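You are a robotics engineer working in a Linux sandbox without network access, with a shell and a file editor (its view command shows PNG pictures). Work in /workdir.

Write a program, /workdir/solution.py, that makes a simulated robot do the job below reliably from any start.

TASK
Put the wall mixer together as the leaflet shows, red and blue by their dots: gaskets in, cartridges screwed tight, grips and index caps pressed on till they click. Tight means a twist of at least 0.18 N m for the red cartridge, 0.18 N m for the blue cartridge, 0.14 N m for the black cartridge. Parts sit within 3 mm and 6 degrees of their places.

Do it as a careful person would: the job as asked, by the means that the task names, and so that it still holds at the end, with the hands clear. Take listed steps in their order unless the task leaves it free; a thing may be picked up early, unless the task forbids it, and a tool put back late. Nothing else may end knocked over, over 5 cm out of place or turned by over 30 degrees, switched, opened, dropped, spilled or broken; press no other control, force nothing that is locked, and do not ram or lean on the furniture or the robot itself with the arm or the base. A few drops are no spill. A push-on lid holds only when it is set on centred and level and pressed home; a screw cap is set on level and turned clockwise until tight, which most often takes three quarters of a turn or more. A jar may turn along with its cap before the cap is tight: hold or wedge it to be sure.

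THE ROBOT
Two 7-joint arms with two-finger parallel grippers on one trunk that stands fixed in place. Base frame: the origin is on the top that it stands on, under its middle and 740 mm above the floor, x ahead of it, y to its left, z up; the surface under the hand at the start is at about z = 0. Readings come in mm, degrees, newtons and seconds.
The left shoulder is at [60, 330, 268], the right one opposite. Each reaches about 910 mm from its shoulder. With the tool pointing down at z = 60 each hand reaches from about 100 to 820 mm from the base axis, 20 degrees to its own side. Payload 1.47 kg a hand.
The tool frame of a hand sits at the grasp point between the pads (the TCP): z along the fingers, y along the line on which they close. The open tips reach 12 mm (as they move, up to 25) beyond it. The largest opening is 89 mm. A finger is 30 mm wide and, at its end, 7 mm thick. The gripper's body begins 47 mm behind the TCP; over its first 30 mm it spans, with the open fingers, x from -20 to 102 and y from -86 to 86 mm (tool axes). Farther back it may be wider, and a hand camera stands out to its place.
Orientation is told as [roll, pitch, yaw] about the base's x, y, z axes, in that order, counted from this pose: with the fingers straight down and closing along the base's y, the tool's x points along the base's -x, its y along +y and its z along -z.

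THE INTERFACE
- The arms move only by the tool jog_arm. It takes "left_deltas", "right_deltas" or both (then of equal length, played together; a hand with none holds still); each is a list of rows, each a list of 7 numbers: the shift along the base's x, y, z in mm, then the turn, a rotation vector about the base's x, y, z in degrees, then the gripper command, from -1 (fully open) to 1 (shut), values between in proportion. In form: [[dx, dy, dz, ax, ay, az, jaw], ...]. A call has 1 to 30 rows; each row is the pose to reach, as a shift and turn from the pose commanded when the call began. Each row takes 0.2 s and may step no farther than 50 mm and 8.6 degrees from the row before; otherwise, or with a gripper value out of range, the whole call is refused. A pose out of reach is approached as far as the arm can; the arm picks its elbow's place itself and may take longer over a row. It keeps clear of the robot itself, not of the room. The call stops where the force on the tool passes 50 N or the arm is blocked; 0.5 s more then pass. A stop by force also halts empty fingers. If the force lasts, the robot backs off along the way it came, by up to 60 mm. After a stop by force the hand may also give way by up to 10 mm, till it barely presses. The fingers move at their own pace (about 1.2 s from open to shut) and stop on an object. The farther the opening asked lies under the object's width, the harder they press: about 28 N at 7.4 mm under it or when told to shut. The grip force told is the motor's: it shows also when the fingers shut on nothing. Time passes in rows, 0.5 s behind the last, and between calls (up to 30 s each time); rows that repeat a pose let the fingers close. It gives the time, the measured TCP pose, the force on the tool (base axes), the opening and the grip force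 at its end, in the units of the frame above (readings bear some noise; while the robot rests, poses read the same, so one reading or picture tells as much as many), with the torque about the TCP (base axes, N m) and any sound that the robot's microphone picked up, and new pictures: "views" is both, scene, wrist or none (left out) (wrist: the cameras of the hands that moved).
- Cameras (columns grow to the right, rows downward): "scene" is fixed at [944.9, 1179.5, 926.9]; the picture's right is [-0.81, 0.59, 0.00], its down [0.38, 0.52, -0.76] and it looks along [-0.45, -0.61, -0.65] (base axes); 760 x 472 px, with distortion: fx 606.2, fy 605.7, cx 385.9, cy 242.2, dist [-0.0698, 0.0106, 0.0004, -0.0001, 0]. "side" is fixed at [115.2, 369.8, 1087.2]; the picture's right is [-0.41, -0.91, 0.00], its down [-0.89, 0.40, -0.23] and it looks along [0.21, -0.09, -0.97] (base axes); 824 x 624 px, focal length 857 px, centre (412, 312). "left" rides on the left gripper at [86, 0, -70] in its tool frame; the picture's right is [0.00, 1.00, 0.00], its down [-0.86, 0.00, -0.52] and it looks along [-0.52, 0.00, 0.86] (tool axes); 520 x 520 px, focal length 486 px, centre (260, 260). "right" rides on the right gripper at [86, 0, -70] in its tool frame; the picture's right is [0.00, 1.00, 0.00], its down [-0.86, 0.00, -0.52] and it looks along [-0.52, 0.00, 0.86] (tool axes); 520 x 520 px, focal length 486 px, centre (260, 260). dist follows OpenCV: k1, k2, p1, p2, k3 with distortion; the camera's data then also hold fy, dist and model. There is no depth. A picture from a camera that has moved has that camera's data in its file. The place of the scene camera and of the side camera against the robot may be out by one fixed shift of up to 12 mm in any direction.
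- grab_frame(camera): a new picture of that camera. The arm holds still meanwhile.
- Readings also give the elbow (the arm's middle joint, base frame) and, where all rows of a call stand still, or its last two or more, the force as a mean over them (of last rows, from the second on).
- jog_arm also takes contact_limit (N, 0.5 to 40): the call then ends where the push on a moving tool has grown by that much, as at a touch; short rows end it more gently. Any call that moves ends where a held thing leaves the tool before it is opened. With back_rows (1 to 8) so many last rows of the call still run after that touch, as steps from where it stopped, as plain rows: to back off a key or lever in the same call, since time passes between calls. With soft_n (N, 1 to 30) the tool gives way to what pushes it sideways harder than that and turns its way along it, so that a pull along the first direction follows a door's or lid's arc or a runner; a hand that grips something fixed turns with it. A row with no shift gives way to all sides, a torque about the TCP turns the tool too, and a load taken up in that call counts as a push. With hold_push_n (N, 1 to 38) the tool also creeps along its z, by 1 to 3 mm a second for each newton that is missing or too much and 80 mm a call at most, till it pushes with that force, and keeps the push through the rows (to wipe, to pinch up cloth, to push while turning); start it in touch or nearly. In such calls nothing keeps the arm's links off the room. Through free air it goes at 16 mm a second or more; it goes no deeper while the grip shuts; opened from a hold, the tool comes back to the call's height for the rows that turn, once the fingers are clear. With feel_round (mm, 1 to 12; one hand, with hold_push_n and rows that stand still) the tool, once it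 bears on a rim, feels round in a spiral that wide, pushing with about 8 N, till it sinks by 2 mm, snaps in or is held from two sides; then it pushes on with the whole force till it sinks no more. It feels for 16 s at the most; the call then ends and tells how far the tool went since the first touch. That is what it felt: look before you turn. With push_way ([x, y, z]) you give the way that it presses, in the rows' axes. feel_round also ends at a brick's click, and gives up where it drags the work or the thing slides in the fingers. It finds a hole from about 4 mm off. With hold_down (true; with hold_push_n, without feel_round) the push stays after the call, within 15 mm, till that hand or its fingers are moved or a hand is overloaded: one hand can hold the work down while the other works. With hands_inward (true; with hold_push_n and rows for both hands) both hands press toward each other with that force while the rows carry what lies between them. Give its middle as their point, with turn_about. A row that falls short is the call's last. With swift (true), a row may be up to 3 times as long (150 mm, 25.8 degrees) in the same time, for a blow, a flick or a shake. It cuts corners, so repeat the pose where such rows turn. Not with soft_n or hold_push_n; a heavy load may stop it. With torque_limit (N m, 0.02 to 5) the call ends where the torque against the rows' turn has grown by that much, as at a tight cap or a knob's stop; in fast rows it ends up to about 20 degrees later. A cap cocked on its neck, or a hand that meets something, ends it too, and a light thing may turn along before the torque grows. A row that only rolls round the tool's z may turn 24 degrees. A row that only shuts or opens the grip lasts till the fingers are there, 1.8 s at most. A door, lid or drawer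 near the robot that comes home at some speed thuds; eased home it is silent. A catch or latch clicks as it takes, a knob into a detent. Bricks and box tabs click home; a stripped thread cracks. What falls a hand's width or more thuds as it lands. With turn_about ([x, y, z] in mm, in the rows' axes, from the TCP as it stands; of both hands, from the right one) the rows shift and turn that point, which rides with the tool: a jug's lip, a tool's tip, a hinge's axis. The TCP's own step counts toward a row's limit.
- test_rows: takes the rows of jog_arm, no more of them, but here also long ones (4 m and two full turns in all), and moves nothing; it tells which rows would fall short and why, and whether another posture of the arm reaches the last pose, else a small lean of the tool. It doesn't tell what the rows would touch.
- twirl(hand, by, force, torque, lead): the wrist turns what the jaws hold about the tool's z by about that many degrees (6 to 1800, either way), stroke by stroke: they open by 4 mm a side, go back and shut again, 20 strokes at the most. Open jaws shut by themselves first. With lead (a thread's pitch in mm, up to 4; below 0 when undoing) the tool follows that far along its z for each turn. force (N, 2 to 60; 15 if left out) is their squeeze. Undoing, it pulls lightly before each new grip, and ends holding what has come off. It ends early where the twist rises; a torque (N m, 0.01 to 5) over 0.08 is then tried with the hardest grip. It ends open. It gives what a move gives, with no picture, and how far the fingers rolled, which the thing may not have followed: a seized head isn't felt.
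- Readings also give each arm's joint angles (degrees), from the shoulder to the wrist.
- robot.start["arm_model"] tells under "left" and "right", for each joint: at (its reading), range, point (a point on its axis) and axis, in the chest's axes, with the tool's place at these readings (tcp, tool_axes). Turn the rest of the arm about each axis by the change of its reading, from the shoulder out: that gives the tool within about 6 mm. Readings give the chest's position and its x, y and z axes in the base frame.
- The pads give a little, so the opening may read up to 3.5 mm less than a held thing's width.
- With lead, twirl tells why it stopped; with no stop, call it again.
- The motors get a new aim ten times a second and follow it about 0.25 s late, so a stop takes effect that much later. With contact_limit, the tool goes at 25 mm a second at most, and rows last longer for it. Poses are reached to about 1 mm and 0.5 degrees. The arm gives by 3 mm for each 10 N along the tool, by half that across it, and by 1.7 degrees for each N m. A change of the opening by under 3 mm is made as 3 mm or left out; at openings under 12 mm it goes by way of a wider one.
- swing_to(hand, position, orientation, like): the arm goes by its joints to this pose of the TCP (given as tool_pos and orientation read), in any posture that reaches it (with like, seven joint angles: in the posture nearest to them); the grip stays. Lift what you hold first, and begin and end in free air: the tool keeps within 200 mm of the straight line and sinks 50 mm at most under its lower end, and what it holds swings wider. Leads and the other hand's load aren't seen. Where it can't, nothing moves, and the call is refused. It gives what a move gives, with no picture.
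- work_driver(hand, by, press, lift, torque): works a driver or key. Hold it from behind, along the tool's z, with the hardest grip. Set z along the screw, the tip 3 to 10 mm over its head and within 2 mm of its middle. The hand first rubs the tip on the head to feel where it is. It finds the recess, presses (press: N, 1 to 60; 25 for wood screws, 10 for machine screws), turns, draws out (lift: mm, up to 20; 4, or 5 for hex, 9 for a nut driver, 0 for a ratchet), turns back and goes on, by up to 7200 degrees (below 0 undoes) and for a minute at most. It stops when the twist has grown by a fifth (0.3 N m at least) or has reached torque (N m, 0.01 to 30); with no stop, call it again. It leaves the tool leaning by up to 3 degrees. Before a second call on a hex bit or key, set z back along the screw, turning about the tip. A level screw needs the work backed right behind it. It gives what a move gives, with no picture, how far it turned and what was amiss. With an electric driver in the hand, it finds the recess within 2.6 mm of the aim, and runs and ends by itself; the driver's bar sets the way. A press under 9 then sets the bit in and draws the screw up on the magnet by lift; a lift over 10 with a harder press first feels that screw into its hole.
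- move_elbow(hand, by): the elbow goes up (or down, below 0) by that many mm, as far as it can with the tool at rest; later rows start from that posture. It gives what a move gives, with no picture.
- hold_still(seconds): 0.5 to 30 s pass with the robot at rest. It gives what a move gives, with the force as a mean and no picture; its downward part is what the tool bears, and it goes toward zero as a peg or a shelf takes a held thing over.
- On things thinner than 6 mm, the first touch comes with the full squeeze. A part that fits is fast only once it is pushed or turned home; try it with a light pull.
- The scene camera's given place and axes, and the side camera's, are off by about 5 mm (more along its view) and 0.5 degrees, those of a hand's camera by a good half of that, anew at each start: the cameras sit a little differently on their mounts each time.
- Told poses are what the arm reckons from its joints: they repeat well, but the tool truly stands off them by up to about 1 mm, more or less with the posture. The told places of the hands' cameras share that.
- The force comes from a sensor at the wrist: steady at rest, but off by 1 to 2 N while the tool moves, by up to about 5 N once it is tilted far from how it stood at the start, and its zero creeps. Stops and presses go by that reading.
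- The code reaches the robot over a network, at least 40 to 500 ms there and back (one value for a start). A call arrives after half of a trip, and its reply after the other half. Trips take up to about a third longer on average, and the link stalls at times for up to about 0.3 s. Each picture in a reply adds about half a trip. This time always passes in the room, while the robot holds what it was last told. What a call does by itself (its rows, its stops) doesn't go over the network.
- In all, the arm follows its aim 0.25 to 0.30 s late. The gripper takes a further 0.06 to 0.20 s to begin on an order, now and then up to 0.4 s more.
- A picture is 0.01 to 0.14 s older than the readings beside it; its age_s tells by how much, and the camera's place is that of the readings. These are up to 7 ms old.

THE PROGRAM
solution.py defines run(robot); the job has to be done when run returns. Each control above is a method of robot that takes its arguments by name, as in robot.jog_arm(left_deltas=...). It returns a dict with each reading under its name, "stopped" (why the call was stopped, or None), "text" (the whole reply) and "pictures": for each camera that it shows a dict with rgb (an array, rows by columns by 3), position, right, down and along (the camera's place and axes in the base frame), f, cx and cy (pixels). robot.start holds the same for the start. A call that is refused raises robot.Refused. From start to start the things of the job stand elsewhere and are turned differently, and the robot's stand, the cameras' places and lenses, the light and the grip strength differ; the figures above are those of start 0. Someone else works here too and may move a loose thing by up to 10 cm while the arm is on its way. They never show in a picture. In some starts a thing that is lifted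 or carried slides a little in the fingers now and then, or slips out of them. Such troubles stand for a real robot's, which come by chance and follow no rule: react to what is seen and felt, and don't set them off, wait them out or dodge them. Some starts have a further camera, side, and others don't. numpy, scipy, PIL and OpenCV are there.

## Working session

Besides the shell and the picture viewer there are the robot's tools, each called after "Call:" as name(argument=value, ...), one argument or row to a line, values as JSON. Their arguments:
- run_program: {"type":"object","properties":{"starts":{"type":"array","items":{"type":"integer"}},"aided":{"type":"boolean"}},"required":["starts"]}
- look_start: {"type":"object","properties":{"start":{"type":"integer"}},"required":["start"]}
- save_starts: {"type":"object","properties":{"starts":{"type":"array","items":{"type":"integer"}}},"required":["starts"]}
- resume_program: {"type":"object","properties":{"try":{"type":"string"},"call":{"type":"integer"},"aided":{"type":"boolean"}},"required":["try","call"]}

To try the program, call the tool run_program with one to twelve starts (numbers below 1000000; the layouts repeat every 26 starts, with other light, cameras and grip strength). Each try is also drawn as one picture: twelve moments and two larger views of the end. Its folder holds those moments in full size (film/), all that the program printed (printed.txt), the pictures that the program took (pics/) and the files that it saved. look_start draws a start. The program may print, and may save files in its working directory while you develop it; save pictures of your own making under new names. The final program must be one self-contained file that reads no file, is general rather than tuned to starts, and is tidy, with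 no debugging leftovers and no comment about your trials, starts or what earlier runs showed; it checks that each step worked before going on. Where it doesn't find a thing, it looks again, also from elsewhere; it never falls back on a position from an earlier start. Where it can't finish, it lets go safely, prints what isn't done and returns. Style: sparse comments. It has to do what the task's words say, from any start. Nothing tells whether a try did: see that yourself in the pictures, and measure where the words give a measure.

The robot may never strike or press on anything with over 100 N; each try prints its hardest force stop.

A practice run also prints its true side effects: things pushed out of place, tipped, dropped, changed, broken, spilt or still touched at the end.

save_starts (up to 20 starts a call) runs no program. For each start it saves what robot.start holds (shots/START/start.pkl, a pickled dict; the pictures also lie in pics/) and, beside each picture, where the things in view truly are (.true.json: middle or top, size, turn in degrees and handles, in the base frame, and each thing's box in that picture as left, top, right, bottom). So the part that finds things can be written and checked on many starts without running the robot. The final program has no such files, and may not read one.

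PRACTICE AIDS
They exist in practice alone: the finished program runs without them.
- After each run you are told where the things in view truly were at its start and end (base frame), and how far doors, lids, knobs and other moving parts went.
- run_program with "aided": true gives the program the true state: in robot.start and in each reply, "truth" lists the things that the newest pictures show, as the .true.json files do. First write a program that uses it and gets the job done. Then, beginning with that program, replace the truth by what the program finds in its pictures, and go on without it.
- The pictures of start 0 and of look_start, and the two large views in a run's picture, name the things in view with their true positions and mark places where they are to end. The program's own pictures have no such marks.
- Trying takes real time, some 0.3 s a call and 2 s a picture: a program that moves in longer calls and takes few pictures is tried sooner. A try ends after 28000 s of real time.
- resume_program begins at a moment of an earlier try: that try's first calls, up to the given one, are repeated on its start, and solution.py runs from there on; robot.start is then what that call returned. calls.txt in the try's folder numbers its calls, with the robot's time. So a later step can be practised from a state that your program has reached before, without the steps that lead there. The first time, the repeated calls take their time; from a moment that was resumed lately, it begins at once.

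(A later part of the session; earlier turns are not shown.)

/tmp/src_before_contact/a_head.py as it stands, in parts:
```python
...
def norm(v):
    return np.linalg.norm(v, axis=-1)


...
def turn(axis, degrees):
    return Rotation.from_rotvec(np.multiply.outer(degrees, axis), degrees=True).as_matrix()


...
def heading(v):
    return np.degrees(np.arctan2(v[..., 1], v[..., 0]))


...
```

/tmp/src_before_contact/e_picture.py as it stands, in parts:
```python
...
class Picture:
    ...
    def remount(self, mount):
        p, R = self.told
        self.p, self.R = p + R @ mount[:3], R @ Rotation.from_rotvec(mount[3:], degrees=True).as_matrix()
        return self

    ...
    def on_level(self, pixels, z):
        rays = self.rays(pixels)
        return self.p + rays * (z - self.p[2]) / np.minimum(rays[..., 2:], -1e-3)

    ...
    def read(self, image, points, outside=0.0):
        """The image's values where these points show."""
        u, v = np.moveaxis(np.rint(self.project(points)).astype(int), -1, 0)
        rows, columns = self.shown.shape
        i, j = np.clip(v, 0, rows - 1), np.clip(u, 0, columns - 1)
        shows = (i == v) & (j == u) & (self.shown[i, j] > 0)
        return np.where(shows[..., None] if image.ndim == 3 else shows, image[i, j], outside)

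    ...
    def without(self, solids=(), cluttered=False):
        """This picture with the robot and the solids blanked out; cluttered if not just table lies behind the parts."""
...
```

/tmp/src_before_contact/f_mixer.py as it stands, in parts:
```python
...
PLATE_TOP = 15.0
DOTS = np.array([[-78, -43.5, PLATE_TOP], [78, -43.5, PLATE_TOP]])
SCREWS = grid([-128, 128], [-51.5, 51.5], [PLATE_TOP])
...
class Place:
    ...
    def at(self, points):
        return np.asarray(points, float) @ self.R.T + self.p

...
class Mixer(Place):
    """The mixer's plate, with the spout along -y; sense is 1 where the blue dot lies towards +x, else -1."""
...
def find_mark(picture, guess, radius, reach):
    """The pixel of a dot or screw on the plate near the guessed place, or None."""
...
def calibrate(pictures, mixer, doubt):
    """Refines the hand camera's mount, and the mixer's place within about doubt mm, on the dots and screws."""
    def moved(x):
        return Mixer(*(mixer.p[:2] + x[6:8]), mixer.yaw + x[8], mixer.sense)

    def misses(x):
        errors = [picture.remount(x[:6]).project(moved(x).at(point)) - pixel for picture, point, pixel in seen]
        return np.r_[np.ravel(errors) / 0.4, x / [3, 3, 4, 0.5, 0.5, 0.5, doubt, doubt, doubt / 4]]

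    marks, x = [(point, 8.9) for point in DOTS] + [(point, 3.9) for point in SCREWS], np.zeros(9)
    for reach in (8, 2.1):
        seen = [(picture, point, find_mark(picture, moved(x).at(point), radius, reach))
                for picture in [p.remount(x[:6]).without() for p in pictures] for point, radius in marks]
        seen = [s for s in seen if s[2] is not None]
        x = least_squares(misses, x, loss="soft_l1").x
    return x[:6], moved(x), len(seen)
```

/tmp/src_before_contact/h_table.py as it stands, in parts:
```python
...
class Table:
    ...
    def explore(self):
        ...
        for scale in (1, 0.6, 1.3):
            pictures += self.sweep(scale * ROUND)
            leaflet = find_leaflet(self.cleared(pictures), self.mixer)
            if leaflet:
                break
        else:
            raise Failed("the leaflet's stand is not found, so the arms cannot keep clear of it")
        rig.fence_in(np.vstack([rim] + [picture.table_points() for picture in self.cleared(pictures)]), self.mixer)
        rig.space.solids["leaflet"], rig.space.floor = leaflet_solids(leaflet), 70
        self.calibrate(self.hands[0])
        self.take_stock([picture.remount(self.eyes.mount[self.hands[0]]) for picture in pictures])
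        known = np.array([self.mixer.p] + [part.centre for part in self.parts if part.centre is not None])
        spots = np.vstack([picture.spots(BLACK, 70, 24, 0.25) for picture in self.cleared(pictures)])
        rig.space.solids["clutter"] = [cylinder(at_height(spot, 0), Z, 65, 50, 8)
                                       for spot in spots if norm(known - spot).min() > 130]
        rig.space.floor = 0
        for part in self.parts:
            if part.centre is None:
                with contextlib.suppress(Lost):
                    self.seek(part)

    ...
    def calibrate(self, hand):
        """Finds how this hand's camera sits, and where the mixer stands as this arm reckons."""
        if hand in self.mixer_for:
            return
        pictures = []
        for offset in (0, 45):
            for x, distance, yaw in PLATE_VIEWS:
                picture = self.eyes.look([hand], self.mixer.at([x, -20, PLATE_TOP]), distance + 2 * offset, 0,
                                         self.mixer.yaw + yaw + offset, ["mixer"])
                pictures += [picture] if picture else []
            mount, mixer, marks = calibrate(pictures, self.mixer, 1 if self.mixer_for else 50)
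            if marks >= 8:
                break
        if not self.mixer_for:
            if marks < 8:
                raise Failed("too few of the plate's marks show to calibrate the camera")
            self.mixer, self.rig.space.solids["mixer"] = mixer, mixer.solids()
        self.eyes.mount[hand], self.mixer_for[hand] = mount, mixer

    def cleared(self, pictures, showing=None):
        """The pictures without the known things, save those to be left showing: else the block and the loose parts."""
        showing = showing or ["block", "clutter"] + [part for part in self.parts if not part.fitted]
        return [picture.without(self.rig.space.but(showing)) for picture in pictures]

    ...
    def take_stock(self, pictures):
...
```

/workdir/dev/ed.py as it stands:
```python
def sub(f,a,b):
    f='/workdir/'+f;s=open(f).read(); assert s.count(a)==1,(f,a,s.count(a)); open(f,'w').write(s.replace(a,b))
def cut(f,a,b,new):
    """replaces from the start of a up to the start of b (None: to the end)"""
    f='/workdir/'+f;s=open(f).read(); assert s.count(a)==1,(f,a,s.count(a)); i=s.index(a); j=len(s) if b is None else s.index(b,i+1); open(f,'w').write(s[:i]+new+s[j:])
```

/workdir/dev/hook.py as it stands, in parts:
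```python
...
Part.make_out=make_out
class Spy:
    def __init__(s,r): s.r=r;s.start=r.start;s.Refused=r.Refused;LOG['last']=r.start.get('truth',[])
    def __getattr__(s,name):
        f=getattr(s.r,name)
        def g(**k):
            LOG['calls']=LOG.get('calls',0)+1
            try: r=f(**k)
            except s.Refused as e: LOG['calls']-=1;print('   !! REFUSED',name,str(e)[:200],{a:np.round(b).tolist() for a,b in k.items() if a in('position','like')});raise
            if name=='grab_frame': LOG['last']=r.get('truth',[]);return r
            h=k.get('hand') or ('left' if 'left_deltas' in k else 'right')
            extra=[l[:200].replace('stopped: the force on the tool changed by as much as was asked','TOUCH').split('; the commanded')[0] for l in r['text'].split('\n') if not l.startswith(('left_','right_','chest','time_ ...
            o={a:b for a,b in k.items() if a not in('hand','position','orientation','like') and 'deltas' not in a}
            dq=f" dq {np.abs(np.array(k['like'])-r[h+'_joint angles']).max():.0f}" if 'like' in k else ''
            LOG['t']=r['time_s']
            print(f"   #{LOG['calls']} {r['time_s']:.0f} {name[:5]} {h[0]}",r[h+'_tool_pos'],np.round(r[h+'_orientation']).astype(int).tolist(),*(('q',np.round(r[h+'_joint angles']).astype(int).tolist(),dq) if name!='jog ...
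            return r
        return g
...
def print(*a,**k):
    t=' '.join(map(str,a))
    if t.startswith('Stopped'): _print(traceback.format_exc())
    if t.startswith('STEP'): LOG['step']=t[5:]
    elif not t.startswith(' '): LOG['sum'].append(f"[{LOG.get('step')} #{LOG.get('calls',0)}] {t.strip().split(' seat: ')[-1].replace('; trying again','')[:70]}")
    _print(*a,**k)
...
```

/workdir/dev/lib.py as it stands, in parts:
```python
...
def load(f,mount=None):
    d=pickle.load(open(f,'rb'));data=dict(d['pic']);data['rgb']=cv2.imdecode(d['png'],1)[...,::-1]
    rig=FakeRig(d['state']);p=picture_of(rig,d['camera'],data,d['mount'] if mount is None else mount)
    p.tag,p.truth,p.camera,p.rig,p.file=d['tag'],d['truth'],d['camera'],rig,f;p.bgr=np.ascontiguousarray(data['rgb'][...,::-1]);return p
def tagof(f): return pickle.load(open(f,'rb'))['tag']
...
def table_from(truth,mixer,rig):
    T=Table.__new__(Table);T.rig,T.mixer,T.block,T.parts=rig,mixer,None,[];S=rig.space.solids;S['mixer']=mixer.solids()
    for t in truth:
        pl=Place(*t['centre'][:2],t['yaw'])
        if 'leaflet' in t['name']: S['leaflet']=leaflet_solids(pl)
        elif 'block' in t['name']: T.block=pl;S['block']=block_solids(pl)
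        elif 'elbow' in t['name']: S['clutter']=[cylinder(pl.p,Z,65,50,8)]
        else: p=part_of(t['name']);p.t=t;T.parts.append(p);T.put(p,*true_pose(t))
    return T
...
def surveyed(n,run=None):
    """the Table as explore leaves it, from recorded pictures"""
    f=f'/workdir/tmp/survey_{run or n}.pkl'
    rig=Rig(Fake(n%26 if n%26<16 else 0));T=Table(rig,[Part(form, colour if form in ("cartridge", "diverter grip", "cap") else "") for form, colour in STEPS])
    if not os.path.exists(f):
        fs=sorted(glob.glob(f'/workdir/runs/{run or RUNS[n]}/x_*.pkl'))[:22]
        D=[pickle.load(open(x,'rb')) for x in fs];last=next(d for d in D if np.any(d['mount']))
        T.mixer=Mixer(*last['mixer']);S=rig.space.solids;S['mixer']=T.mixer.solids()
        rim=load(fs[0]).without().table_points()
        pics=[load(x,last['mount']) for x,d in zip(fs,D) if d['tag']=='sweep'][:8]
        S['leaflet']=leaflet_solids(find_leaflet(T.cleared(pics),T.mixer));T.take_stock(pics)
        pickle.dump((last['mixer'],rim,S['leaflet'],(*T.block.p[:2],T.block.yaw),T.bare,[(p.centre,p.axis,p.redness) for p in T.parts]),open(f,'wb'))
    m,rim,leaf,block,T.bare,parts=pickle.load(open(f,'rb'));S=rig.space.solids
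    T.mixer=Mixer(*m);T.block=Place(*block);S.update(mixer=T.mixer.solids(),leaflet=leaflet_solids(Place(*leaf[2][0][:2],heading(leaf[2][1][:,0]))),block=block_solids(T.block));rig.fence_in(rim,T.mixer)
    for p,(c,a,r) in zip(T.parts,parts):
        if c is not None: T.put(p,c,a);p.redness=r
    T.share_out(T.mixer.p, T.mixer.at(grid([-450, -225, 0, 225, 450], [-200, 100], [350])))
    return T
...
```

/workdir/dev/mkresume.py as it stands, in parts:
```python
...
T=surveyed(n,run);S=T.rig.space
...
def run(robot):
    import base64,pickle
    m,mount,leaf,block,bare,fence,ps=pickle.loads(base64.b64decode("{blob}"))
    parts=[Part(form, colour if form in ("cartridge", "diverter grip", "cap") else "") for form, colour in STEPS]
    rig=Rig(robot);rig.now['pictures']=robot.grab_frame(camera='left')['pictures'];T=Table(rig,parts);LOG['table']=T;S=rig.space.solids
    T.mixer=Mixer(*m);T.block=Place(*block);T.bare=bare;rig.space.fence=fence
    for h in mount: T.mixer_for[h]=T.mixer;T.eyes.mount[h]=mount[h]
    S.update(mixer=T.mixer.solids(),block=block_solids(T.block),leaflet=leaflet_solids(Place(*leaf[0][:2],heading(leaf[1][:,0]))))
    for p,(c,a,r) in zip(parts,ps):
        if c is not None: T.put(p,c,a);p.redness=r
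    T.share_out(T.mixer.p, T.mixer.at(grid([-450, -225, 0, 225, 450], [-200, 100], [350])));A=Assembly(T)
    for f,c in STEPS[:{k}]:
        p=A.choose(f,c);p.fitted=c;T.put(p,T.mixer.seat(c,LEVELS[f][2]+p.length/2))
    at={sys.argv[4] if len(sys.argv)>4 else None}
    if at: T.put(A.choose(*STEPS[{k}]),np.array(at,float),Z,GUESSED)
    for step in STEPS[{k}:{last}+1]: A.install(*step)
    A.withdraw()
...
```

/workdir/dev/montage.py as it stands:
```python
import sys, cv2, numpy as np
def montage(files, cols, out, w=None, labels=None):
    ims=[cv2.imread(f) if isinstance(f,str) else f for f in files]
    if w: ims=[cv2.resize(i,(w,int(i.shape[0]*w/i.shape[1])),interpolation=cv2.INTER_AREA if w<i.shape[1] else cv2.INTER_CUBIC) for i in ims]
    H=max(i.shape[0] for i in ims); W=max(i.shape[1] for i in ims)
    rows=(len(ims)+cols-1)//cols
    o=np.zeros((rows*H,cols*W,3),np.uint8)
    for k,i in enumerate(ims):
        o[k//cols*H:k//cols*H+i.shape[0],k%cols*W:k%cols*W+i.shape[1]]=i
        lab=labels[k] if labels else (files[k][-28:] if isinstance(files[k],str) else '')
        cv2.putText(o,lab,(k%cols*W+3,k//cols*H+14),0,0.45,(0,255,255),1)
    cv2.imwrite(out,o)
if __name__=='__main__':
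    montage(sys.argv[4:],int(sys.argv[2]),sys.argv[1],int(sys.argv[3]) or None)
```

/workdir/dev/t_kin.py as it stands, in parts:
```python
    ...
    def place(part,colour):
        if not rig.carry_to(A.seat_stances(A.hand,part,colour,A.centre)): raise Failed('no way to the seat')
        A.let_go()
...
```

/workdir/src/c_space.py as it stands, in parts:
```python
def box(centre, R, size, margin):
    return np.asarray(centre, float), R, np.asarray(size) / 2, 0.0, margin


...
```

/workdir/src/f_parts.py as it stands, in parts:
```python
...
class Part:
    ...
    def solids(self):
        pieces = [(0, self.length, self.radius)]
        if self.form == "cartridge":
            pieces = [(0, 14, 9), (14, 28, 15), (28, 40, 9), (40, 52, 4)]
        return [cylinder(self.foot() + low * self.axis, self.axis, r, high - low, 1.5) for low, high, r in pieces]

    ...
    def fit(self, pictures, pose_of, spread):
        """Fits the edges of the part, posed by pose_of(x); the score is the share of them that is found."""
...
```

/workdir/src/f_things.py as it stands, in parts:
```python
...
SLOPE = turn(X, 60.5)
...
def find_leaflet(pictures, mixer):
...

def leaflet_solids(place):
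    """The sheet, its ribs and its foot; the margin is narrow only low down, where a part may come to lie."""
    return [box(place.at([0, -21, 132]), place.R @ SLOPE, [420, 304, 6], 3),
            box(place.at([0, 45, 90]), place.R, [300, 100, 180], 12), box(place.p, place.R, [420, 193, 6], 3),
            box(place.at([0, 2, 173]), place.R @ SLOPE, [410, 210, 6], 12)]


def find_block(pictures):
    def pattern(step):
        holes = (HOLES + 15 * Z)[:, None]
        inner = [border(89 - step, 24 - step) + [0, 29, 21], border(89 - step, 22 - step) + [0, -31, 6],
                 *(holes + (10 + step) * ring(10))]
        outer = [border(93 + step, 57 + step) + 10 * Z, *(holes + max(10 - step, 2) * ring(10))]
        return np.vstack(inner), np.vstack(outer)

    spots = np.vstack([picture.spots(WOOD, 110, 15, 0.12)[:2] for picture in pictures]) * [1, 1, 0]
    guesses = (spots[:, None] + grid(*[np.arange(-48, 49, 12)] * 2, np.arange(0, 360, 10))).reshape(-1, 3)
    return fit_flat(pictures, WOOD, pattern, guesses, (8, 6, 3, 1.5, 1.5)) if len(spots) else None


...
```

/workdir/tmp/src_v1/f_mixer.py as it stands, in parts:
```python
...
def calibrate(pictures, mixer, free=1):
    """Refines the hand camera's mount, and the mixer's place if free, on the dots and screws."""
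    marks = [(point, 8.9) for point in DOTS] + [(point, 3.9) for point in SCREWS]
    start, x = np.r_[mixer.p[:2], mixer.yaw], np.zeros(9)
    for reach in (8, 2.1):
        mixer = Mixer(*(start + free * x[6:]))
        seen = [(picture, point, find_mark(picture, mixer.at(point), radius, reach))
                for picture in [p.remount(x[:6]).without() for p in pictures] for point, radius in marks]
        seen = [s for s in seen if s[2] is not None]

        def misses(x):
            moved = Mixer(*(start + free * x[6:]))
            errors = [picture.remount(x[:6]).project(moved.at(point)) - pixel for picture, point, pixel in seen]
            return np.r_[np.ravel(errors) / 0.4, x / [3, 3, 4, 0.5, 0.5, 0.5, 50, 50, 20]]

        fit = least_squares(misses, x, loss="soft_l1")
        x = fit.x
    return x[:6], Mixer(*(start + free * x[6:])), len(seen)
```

View /workdir/tmp/m.png

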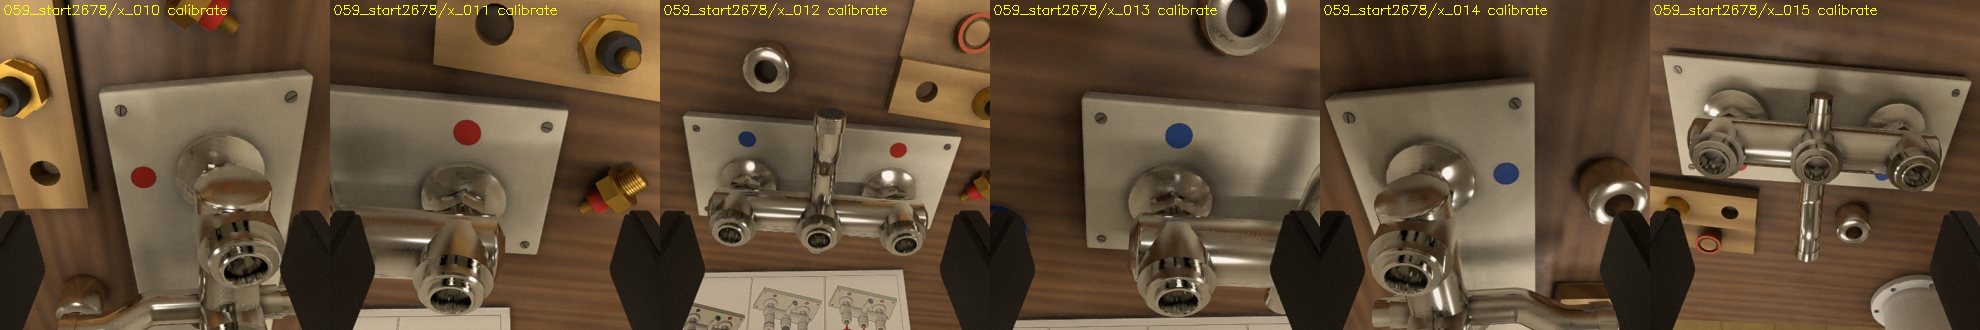

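```bash
cd /workdir && cat > dev/t_cal.py <<'E'
from lib import *
run=sys.argv[1]
fs=[f for f in sorted(glob.glob(f'/workdir/runs/{run}/x_*.pkl'))[:22] if tagof(f)=='calibrate'];m0=Mixer(*pickle.load(open(fs[0],'rb'))['mixer'])
P=[load(f) for f in fs];marks=[(point, 8.9) for point in DOTS] + [(point, 3.9) for point in SCREWS]
mount,m,n=calibrate(P,m0,50);print(mount,m.p,m.yaw,n)
for mt,mx,reach in ((np.zeros(6),m0,8),(mount,m,2.1),(np.zeros(6),m0,20)):
  print('reach',reach)
  for p in P:
    v=p.remount(mt).without();o=[]
    for k,(pt,r) in enumerate(marks):
        px=find_mark(v,mx.at(pt),r,reach)
        if px is not None: o.append((k,(v.on_level(px,PLATE_TOP)-mx.at(pt))[:2].round(1).tolist()))
    print('  ',p.p.round(),o)
E
./py dev/t_cal.py 059_start2678; cat > dev/t_mounts.py <<'E'
import glob,pickle,numpy as np
np.set_printoptions(precision=1,suppress=True,linewidth=170);M=[]
for r in sorted(glob.glob('/workdir/runs/0[3-5]*')):
    fs=sorted(glob.glob(r+'/x_0*.pkl'))
    if len(fs)>30:
        d=pickle.load(open(fs[18],'rb'));M.append((r[-13:],d['mount']))
M={r.split('start')[1]:m for r,m in M if np.any(m)};A=np.array(list(M.values()));print(len(A),A.mean(0),A.std(0)*[1,1,1,10,10,10],np.abs(A).max(0))
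for r,m in sorted(M.items(),key=lambda i:-np.linalg.norm(i[1][:3]))[:8]: print(r,m)
E
./py dev/t_mounts.py
```

```text
[ 0.03 -0.43  1.37 -0.24  0.3  -0.  ] [377.33 258.53   0.  ] -134.99692152270416 10
reach 8
   [514. 411. 195.] []
   [347. 412. 195.] [(0, [-0.6, -2.2]), (2, [-0.3, -2.1]), (3, [-0.5, -2.8])]
   [233. 384. 298.] [(0, [-1.3, -2.3]), (1, [-2.1, -2.0]), (2, [-1.2, -2.4]), (4, [-2.4, -1.9])]
   [213. 277. 196.] [(1, [-1.0, -1.8]), (4, [-1.4, -1.6]), (5, [-1.7, -2.2])]
   [213. 137. 195.] []
   [494. 165. 297.] []
reach 2.1
   [513. 411. 194.] []
   [348. 411. 194.] [(0, [0.1, 0.0]), (2, [0.0, 0.1]), (3, [0.2, 0.1])]
   [233. 383. 297.] [(0, [0.0, -0.1]), (1, [-0.0, -0.0]), (2, [-0.1, -0.0]), (4, [-0.0, 0.1])]
   [213. 277. 194.] [(1, [-0.0, -0.1]), (4, [-0.1, -0.0]), (5, [-0.1, 0.1])]
   [213. 137. 194.] []
   [494. 165. 296.] []
reach 20
   [514. 411. 195.] [(0, [12.2, 0.4]), (2, [12.5, 0.3]), (3, [12.5, -0.5])]
   [347. 412. 195.] [(0, [-0.6, -2.2]), (2, [-0.3, -2.1]), (3, [-0.5, -2.8])]
   [233. 384. 298.] [(0, [-1.3, -2.3]), (1, [-2.1, -2.0]), (2, [-1.2, -2.4]), (4, [-2.4, -1.9])]
   [213. 277. 196.] [(1, [-1.0, -1.8]), (4, [-1.4, -1.6]), (5, [-1.7, -2.2])]
   [213. 137. 195.] [(1, [1.2, -13.0]), (4, [0.8, -12.9]), (5, [1.1, -13.8])]
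   [494. 165. 297.] [(3, [16.0, -10.7]), (5, [14.7, -10.3])]
96 [ 0.   0.9  0.7 -0.1  0.  -0. ] [1.9 1.8 3.6 2.2 1.9 1.9] [4.6 5.7 8.7 0.7 0.5 0.6]
2607 [ 3.5 -1.4 -8.6 -0.2 -0.1  0.3]
31 [1.1 2.2 8.7 0.2 0.4 0.1]
2 [-3.8 -0.   8.1  0.   0.1 -0.2]
2635 [ 1.9  0.8  8.4 -0.2 -0.2  0. ]
10 [-0.9  1.   7.9  0.2 -0.  -0.2]
2652 [-0.3  5.4 -5.7 -0.2  0.3  0.1]
11 [ 1.1  2.8  7.1  0.3 -0.1 -0.2]
2630 [ 2.3  2.7  6.4  0.1  0.4 -0. ]
```

```bash
cd /workdir && PYTHONPATH=dev python3 - <<'E'
from ed import *
sub('src/f_mixer.py','''on the dots and screws."""
''','''on the dots and screws.

    Also tells by how many mm the camera's place is left uncertain.
    """
''')
sub('src/f_mixer.py',"for reach in (8, 2.1):","for reach in (28, 7, 2.1):")
sub('src/f_mixer.py',"""        x = least_squares(misses, x, loss="soft_l1").x
    return x[:6], moved(x), len(seen)""","""        fit = least_squares(misses, x, loss="soft_l1")
        x = fit.x
    return x[:6], moved(x), np.sqrt(np.linalg.inv(fit.jac.T @ fit.jac).diagonal()[:3].max())""")
E
cat > dev/t_cal2.py <<'E'
from lib import *
seen=set();k=0
for r in sorted(glob.glob('/workdir/runs/0[3-5]*'),reverse=True):
    n=r.split('start')[1];fs=sorted(glob.glob(r+'/x_0*.pkl'))
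    if n in seen or len(fs)<30: continue
    seen.add(n);k+=1
    if k%2!=int(sys.argv[1]): continue
    cal=[f for f in fs[:22] if tagof(f)=='calibrate'][:6]
    if len(cal)<6: print(n,'few',len(cal))
    d=pickle.load(open(fs[18],'rb'));P=[load(f) for f in cal];t=time.process_time()
    m0=Mixer(*pickle.load(open(cal[0],'rb'))['mixer'])
    mount,m,s=calibrate(P,m0,50);t=time.process_time()-t
    rng=np.random.default_rng(k);off=turn(Z,rng.uniform(0,360))@X*15
    mount2,m2,s2=calibrate(P,Mixer(*(m0.p+off)[:2],m0.yaw+1),50)
    print(n,'spread %.2f'%s,'dmixer %.2f'%norm(m.p[:2]-d['mixer'][:2]),'dmount %.2f'%norm(mount[:3]-d['mount'][:3]),'| shifted %.2f %.2f'%(s2,norm(m2.p-m.p)),'%.1fs'%t,mount if n=='2678' else '',flush=True)
    if n=='2678': print('  one way',calibrate(P[1:4],m0,50)[2],'second hand',[round(calibrate([P[i] for i in I],m,1)[2],2) for I in ([1,2,3],[0,1],[0],[])], 'two ways',[round(calibrate([P[i] for i in I],m0,50)[2],2) for I in ([0,1,2,3],[0,1,3,4],[1,2,3,5])])
E
(./py dev/t_cal2.py 0 > tmp/k_a.txt 2>&1 &  ./py dev/t_cal2.py 1 > tmp/k_b.txt 2>&1; wait); cat tmp/k_a.txt tmp/k_b.txt | wc -l; grep -h "one way\|few\|Error" tmp/k_a.txt tmp/k_b.txt; for c in 3 5 7 10 11; do cat tmp/k_a.txt tmp/k_b.txt | grep spread | sort -k$c -g -r | head -n 3; echo; done
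```

```text
97
  one way 2.9946319428506007 second hand [np.float64(1.02), np.float64(1.13), np.float64(1.76), np.float64(4.0)] two ways [np.float64(0.29), np.float64(0.82), np.float64(0.36)]
2661 spread 0.71 dmixer 0.00 dmount 0.01 | shifted 0.71 0.00 1.6s 
1 spread 0.39 dmixer 0.00 dmount 0.01 | shifted 0.39 0.00 1.5s 
2641 spread 0.37 dmixer 0.00 dmount 0.00 | shifted 0.37 0.00 1.6s 

2678 spread 0.27 dmixer 8.11 dmount 8.00 | shifted 0.27 0.00 1.6s [ 0.6   6.41  5.47 -0.25  0.31 -0.04]
2687 spread 0.27 dmixer 0.01 dmount 0.10 | shifted 0.30 0.01 1.9s 
9 spread 0.26 dmixer 0.00 dmount 0.00 | shifted 0.26 0.00 1.5s 

2678 spread 0.27 dmixer 8.11 dmount 8.00 | shifted 0.27 0.00 1.6s [ 0.6   6.41  5.47 -0.25  0.31 -0.04]
2687 spread 0.27 dmixer 0.01 dmount 0.10 | shifted 0.30 0.01 1.9s 
2632 spread 0.26 dmixer 0.00 dmount 0.02 | shifted 0.26 0.00 1.6s 

2661 spread 0.71 dmixer 0.00 dmount 0.01 | shifted 0.71 0.00 1.6s 
1 spread 0.39 dmixer 0.00 dmount 0.01 | shifted 0.39 0.00 1.5s 
2656 spread 0.36 dmixer 0.00 dmount 0.01 | shifted 0.37 0.00 1.6s 

2602 spread 0.26 dmixer 0.00 dmount 0.00 | shifted 0.27 0.02 1.6s 
2687 spread 0.27 dmixer 0.01 dmount 0.10 | shifted 0.30 0.01 1.9s 
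2631 spread 0.29 dmixer 0.00 dmount 0.00 | shifted 0.30 0.01 1.7s 
```

```bash
cd /workdir && PYTHONPATH=dev python3 - <<'E'
from ed import *
sub('src/h_table.py',"""            mount, mixer, marks = calibrate(pictures, self.mixer, 1 if self.mixer_for else 50)
            if marks >= 8:
                break
        if not self.mixer_for:
            if marks < 8:""","""            mount, mixer, spread = calibrate(pictures, self.mixer, 1 if self.mixer_for else 50)
            if spread < 0.6:
                break
        if not self.mixer_for:
            if spread > 1.5:""")
sub('src/h_table.py',"""        self.calibrate(self.hands[0])
        self.take_stock([picture.remount(self.eyes.mount[self.hands[0]]) for picture in pictures])
""","""        self.calibrate(self.hands[0])
        pictures = [picture.remount(self.eyes.mount[self.hands[0]]) for picture in pictures]
        leaflet = find_leaflet(self.cleared(pictures, ["leaflet"]), self.mixer) or leaflet
        rig.space.solids["leaflet"] = leaflet_solids(leaflet, 3)
        self.take_stock(pictures)
""")
sub('src/h_table.py',"leaflet_solids(leaflet), 70","leaflet_solids(leaflet, 15), 70")
cut('src/f_things.py',"def leaflet_solids","def find_block",'''def leaflet_solids(place, margin):
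    """The sheet, its ribs and its foot; the margin is wider above the height where a part may come to lie."""
    return [box(place.at([0, -21, 132]), place.R @ SLOPE, [420, 304, 6], margin),
            box(place.at([0, 45, 90]), place.R, [300, 100, 180], margin + 9),
            box(place.p, place.R, [420, 193, 6], margin),
            box(place.at([0, 2, 173]), place.R @ SLOPE, [410, 210, 6], margin + 9)]


''')
import re
for f in ('dev/lib.py','dev/mkresume.py'):
    s=open(f).read()
    s=s.replace("heading(leaf[2][1][:,0]))),","heading(leaf[2][1][:,0])),3),").replace("heading(leaf[1][:,0]))))","heading(leaf[1][:,0])),3))").replace("leaflet_solids(pl)","leaflet_solids(pl,3)").replace("T.cleared(pics),T.mixer))","T.cleared(pics),T.mixer),3)")
    open(f,'w').write(s)
sub('dev/hook.py',"class Spy:","""_calibrate=calibrate
def calibrate(*a):
    r=_calibrate(*a);print('   CAL',r[0].round(1),r[1].p.round(1),'%.2f'%r[2]);return r
_leaflet_solids=leaflet_solids
def leaflet_solids(place,m):
    print('   LEAFLET',place.p.round(),round(place.yaw,1));return _leaflet_solids(place,m)
class Spy:""")
E
./build dev/hook.py; for r in 059_start2679 059_start2685 057_start2665; do grep -B8 "fingers missed" runs/$r/printed.txt | grep -v "SUMMARY\|^ *$" | head -n 9 | cut -c1-200; done
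```

```text
2048 solution.py
   #318 909 jog_a r [158.0, -529.6, 102.8] [0, 0, -150] F [0.0, 0.0, 0.3] w 55.2 0.0  
   pic 57 approach 
   put confirm sleeve [ 157.7 -529.8   15.5] [0. 0. 1.] moved 1.0 true chrome sleeve off [-0.7 -0.2  0.5] tilt 0
   PLAN right fit pitch,bank [0. 0.] tilt 0.0 held [ 0.   0.  17.3] spare 14 cost -23 red 0 cpu 1.0
   #320 911 jog_a r [157.8, -530.0, 78.1] [0, 0, -150] F [0.2, 0.2, 0.3] w 55.2 0.1 {'contact_limit': 6} 
   #321 914 jog_a r [157.4, -529.8, 32.6] [0, 0, -150] F [0.2, 0.2, 0.4] w 55.2 0.1 {'contact_limit': 5} 
   #322 915 jog_a r [157.4, -529.9, 32.6] [0, 0, -150] F [0.4, 0.1, 0.5] w 27.2 0.1  
   #323 916 jog_a r [157.4, -529.9, 32.6] [0, 0, -150] F [0.3, 0.2, 0.3] w 55.2 0.1  
sleeve, black seat: the fingers missed the sleeve; trying again
   #245 723 jog_a l [115.8, 476.0, 102.9] [0, 0, 120] F [0.2, 0.1, 0.0] w 54.3 0.0  
   pic 39 approach 
   put confirm sleeve [116.  475.9  15.5] [0. 0. 1.] moved 0.4 true chrome sleeve off [-0.   0.1  0.5] tilt 0
   PLAN left fit pitch,bank [0. 0.] tilt 0.0 held [ 0.   0.  17.3] spare 14 cost -23 red 0 cpu 0.6
   #247 726 jog_a l [115.6, 476.2, 77.9] [0, 0, 120] F [0.2, -0.1, 0.3] w 54.3 0.0 {'contact_limit': 6} 
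   #248 728 jog_a l [116.1, 476.6, 32.7] [0, 0, 120] F [0.2, 0.1, 0.0] w 54.3 0.0 {'contact_limit': 5} 
   #249 730 jog_a l [116.1, 476.6, 32.7] [0, 0, 120] F [0.0, -0.2, 0.0] w 26.4 0.1  
   #250 731 jog_a l [116.1, 476.6, 32.7] [0, 0, 120] F [0.1, 0.0, 0.0] w 54.3 0.0  
sleeve, blue seat: the fingers missed the sleeve; trying again
   #276 901 jog_a r [78.5, -466.7, 102.3] [0, 0, 60] F [-0.2, 0.0, 0.3] w 54.4 0.1  
   pic 47 approach 
   put confirm sleeve [  77.8 -466.4   15.5] [0. 0. 1.] moved 0.4 true chrome sleeve off [0.2 0.4 0.5] tilt 0
   PLAN right fit pitch,bank [0. 0.] tilt 0.0 held [ 0.   0.  17.3] spare 14 cost -23 red 0 cpu 0.8
   #278 904 jog_a r [78.4, -466.4, 77.3] [0, 0, 60] F [-0.1, 0.1, 0.0] w 54.4 0.0 {'contact_limit': 6} 
   #279 908 jog_a r [77.8, -466.6, 32.7] [0, 0, 60] F [-0.1, 0.1, 0.0] w 54.4 0.1 {'contact_limit': 5} 
   #280 910 jog_a r [77.8, -466.6, 32.7] [0, 0, 60] F [-0.3, 0.2, 0.1] w 26.5 0.0  
   #281 911 jog_a r [77.8, -466.6, 32.7] [0, 0, 60] F [0.0, 0.1, 0.0] w 54.4 0.0  
sleeve, blue seat: the fingers missed the sleeve; trying again
```

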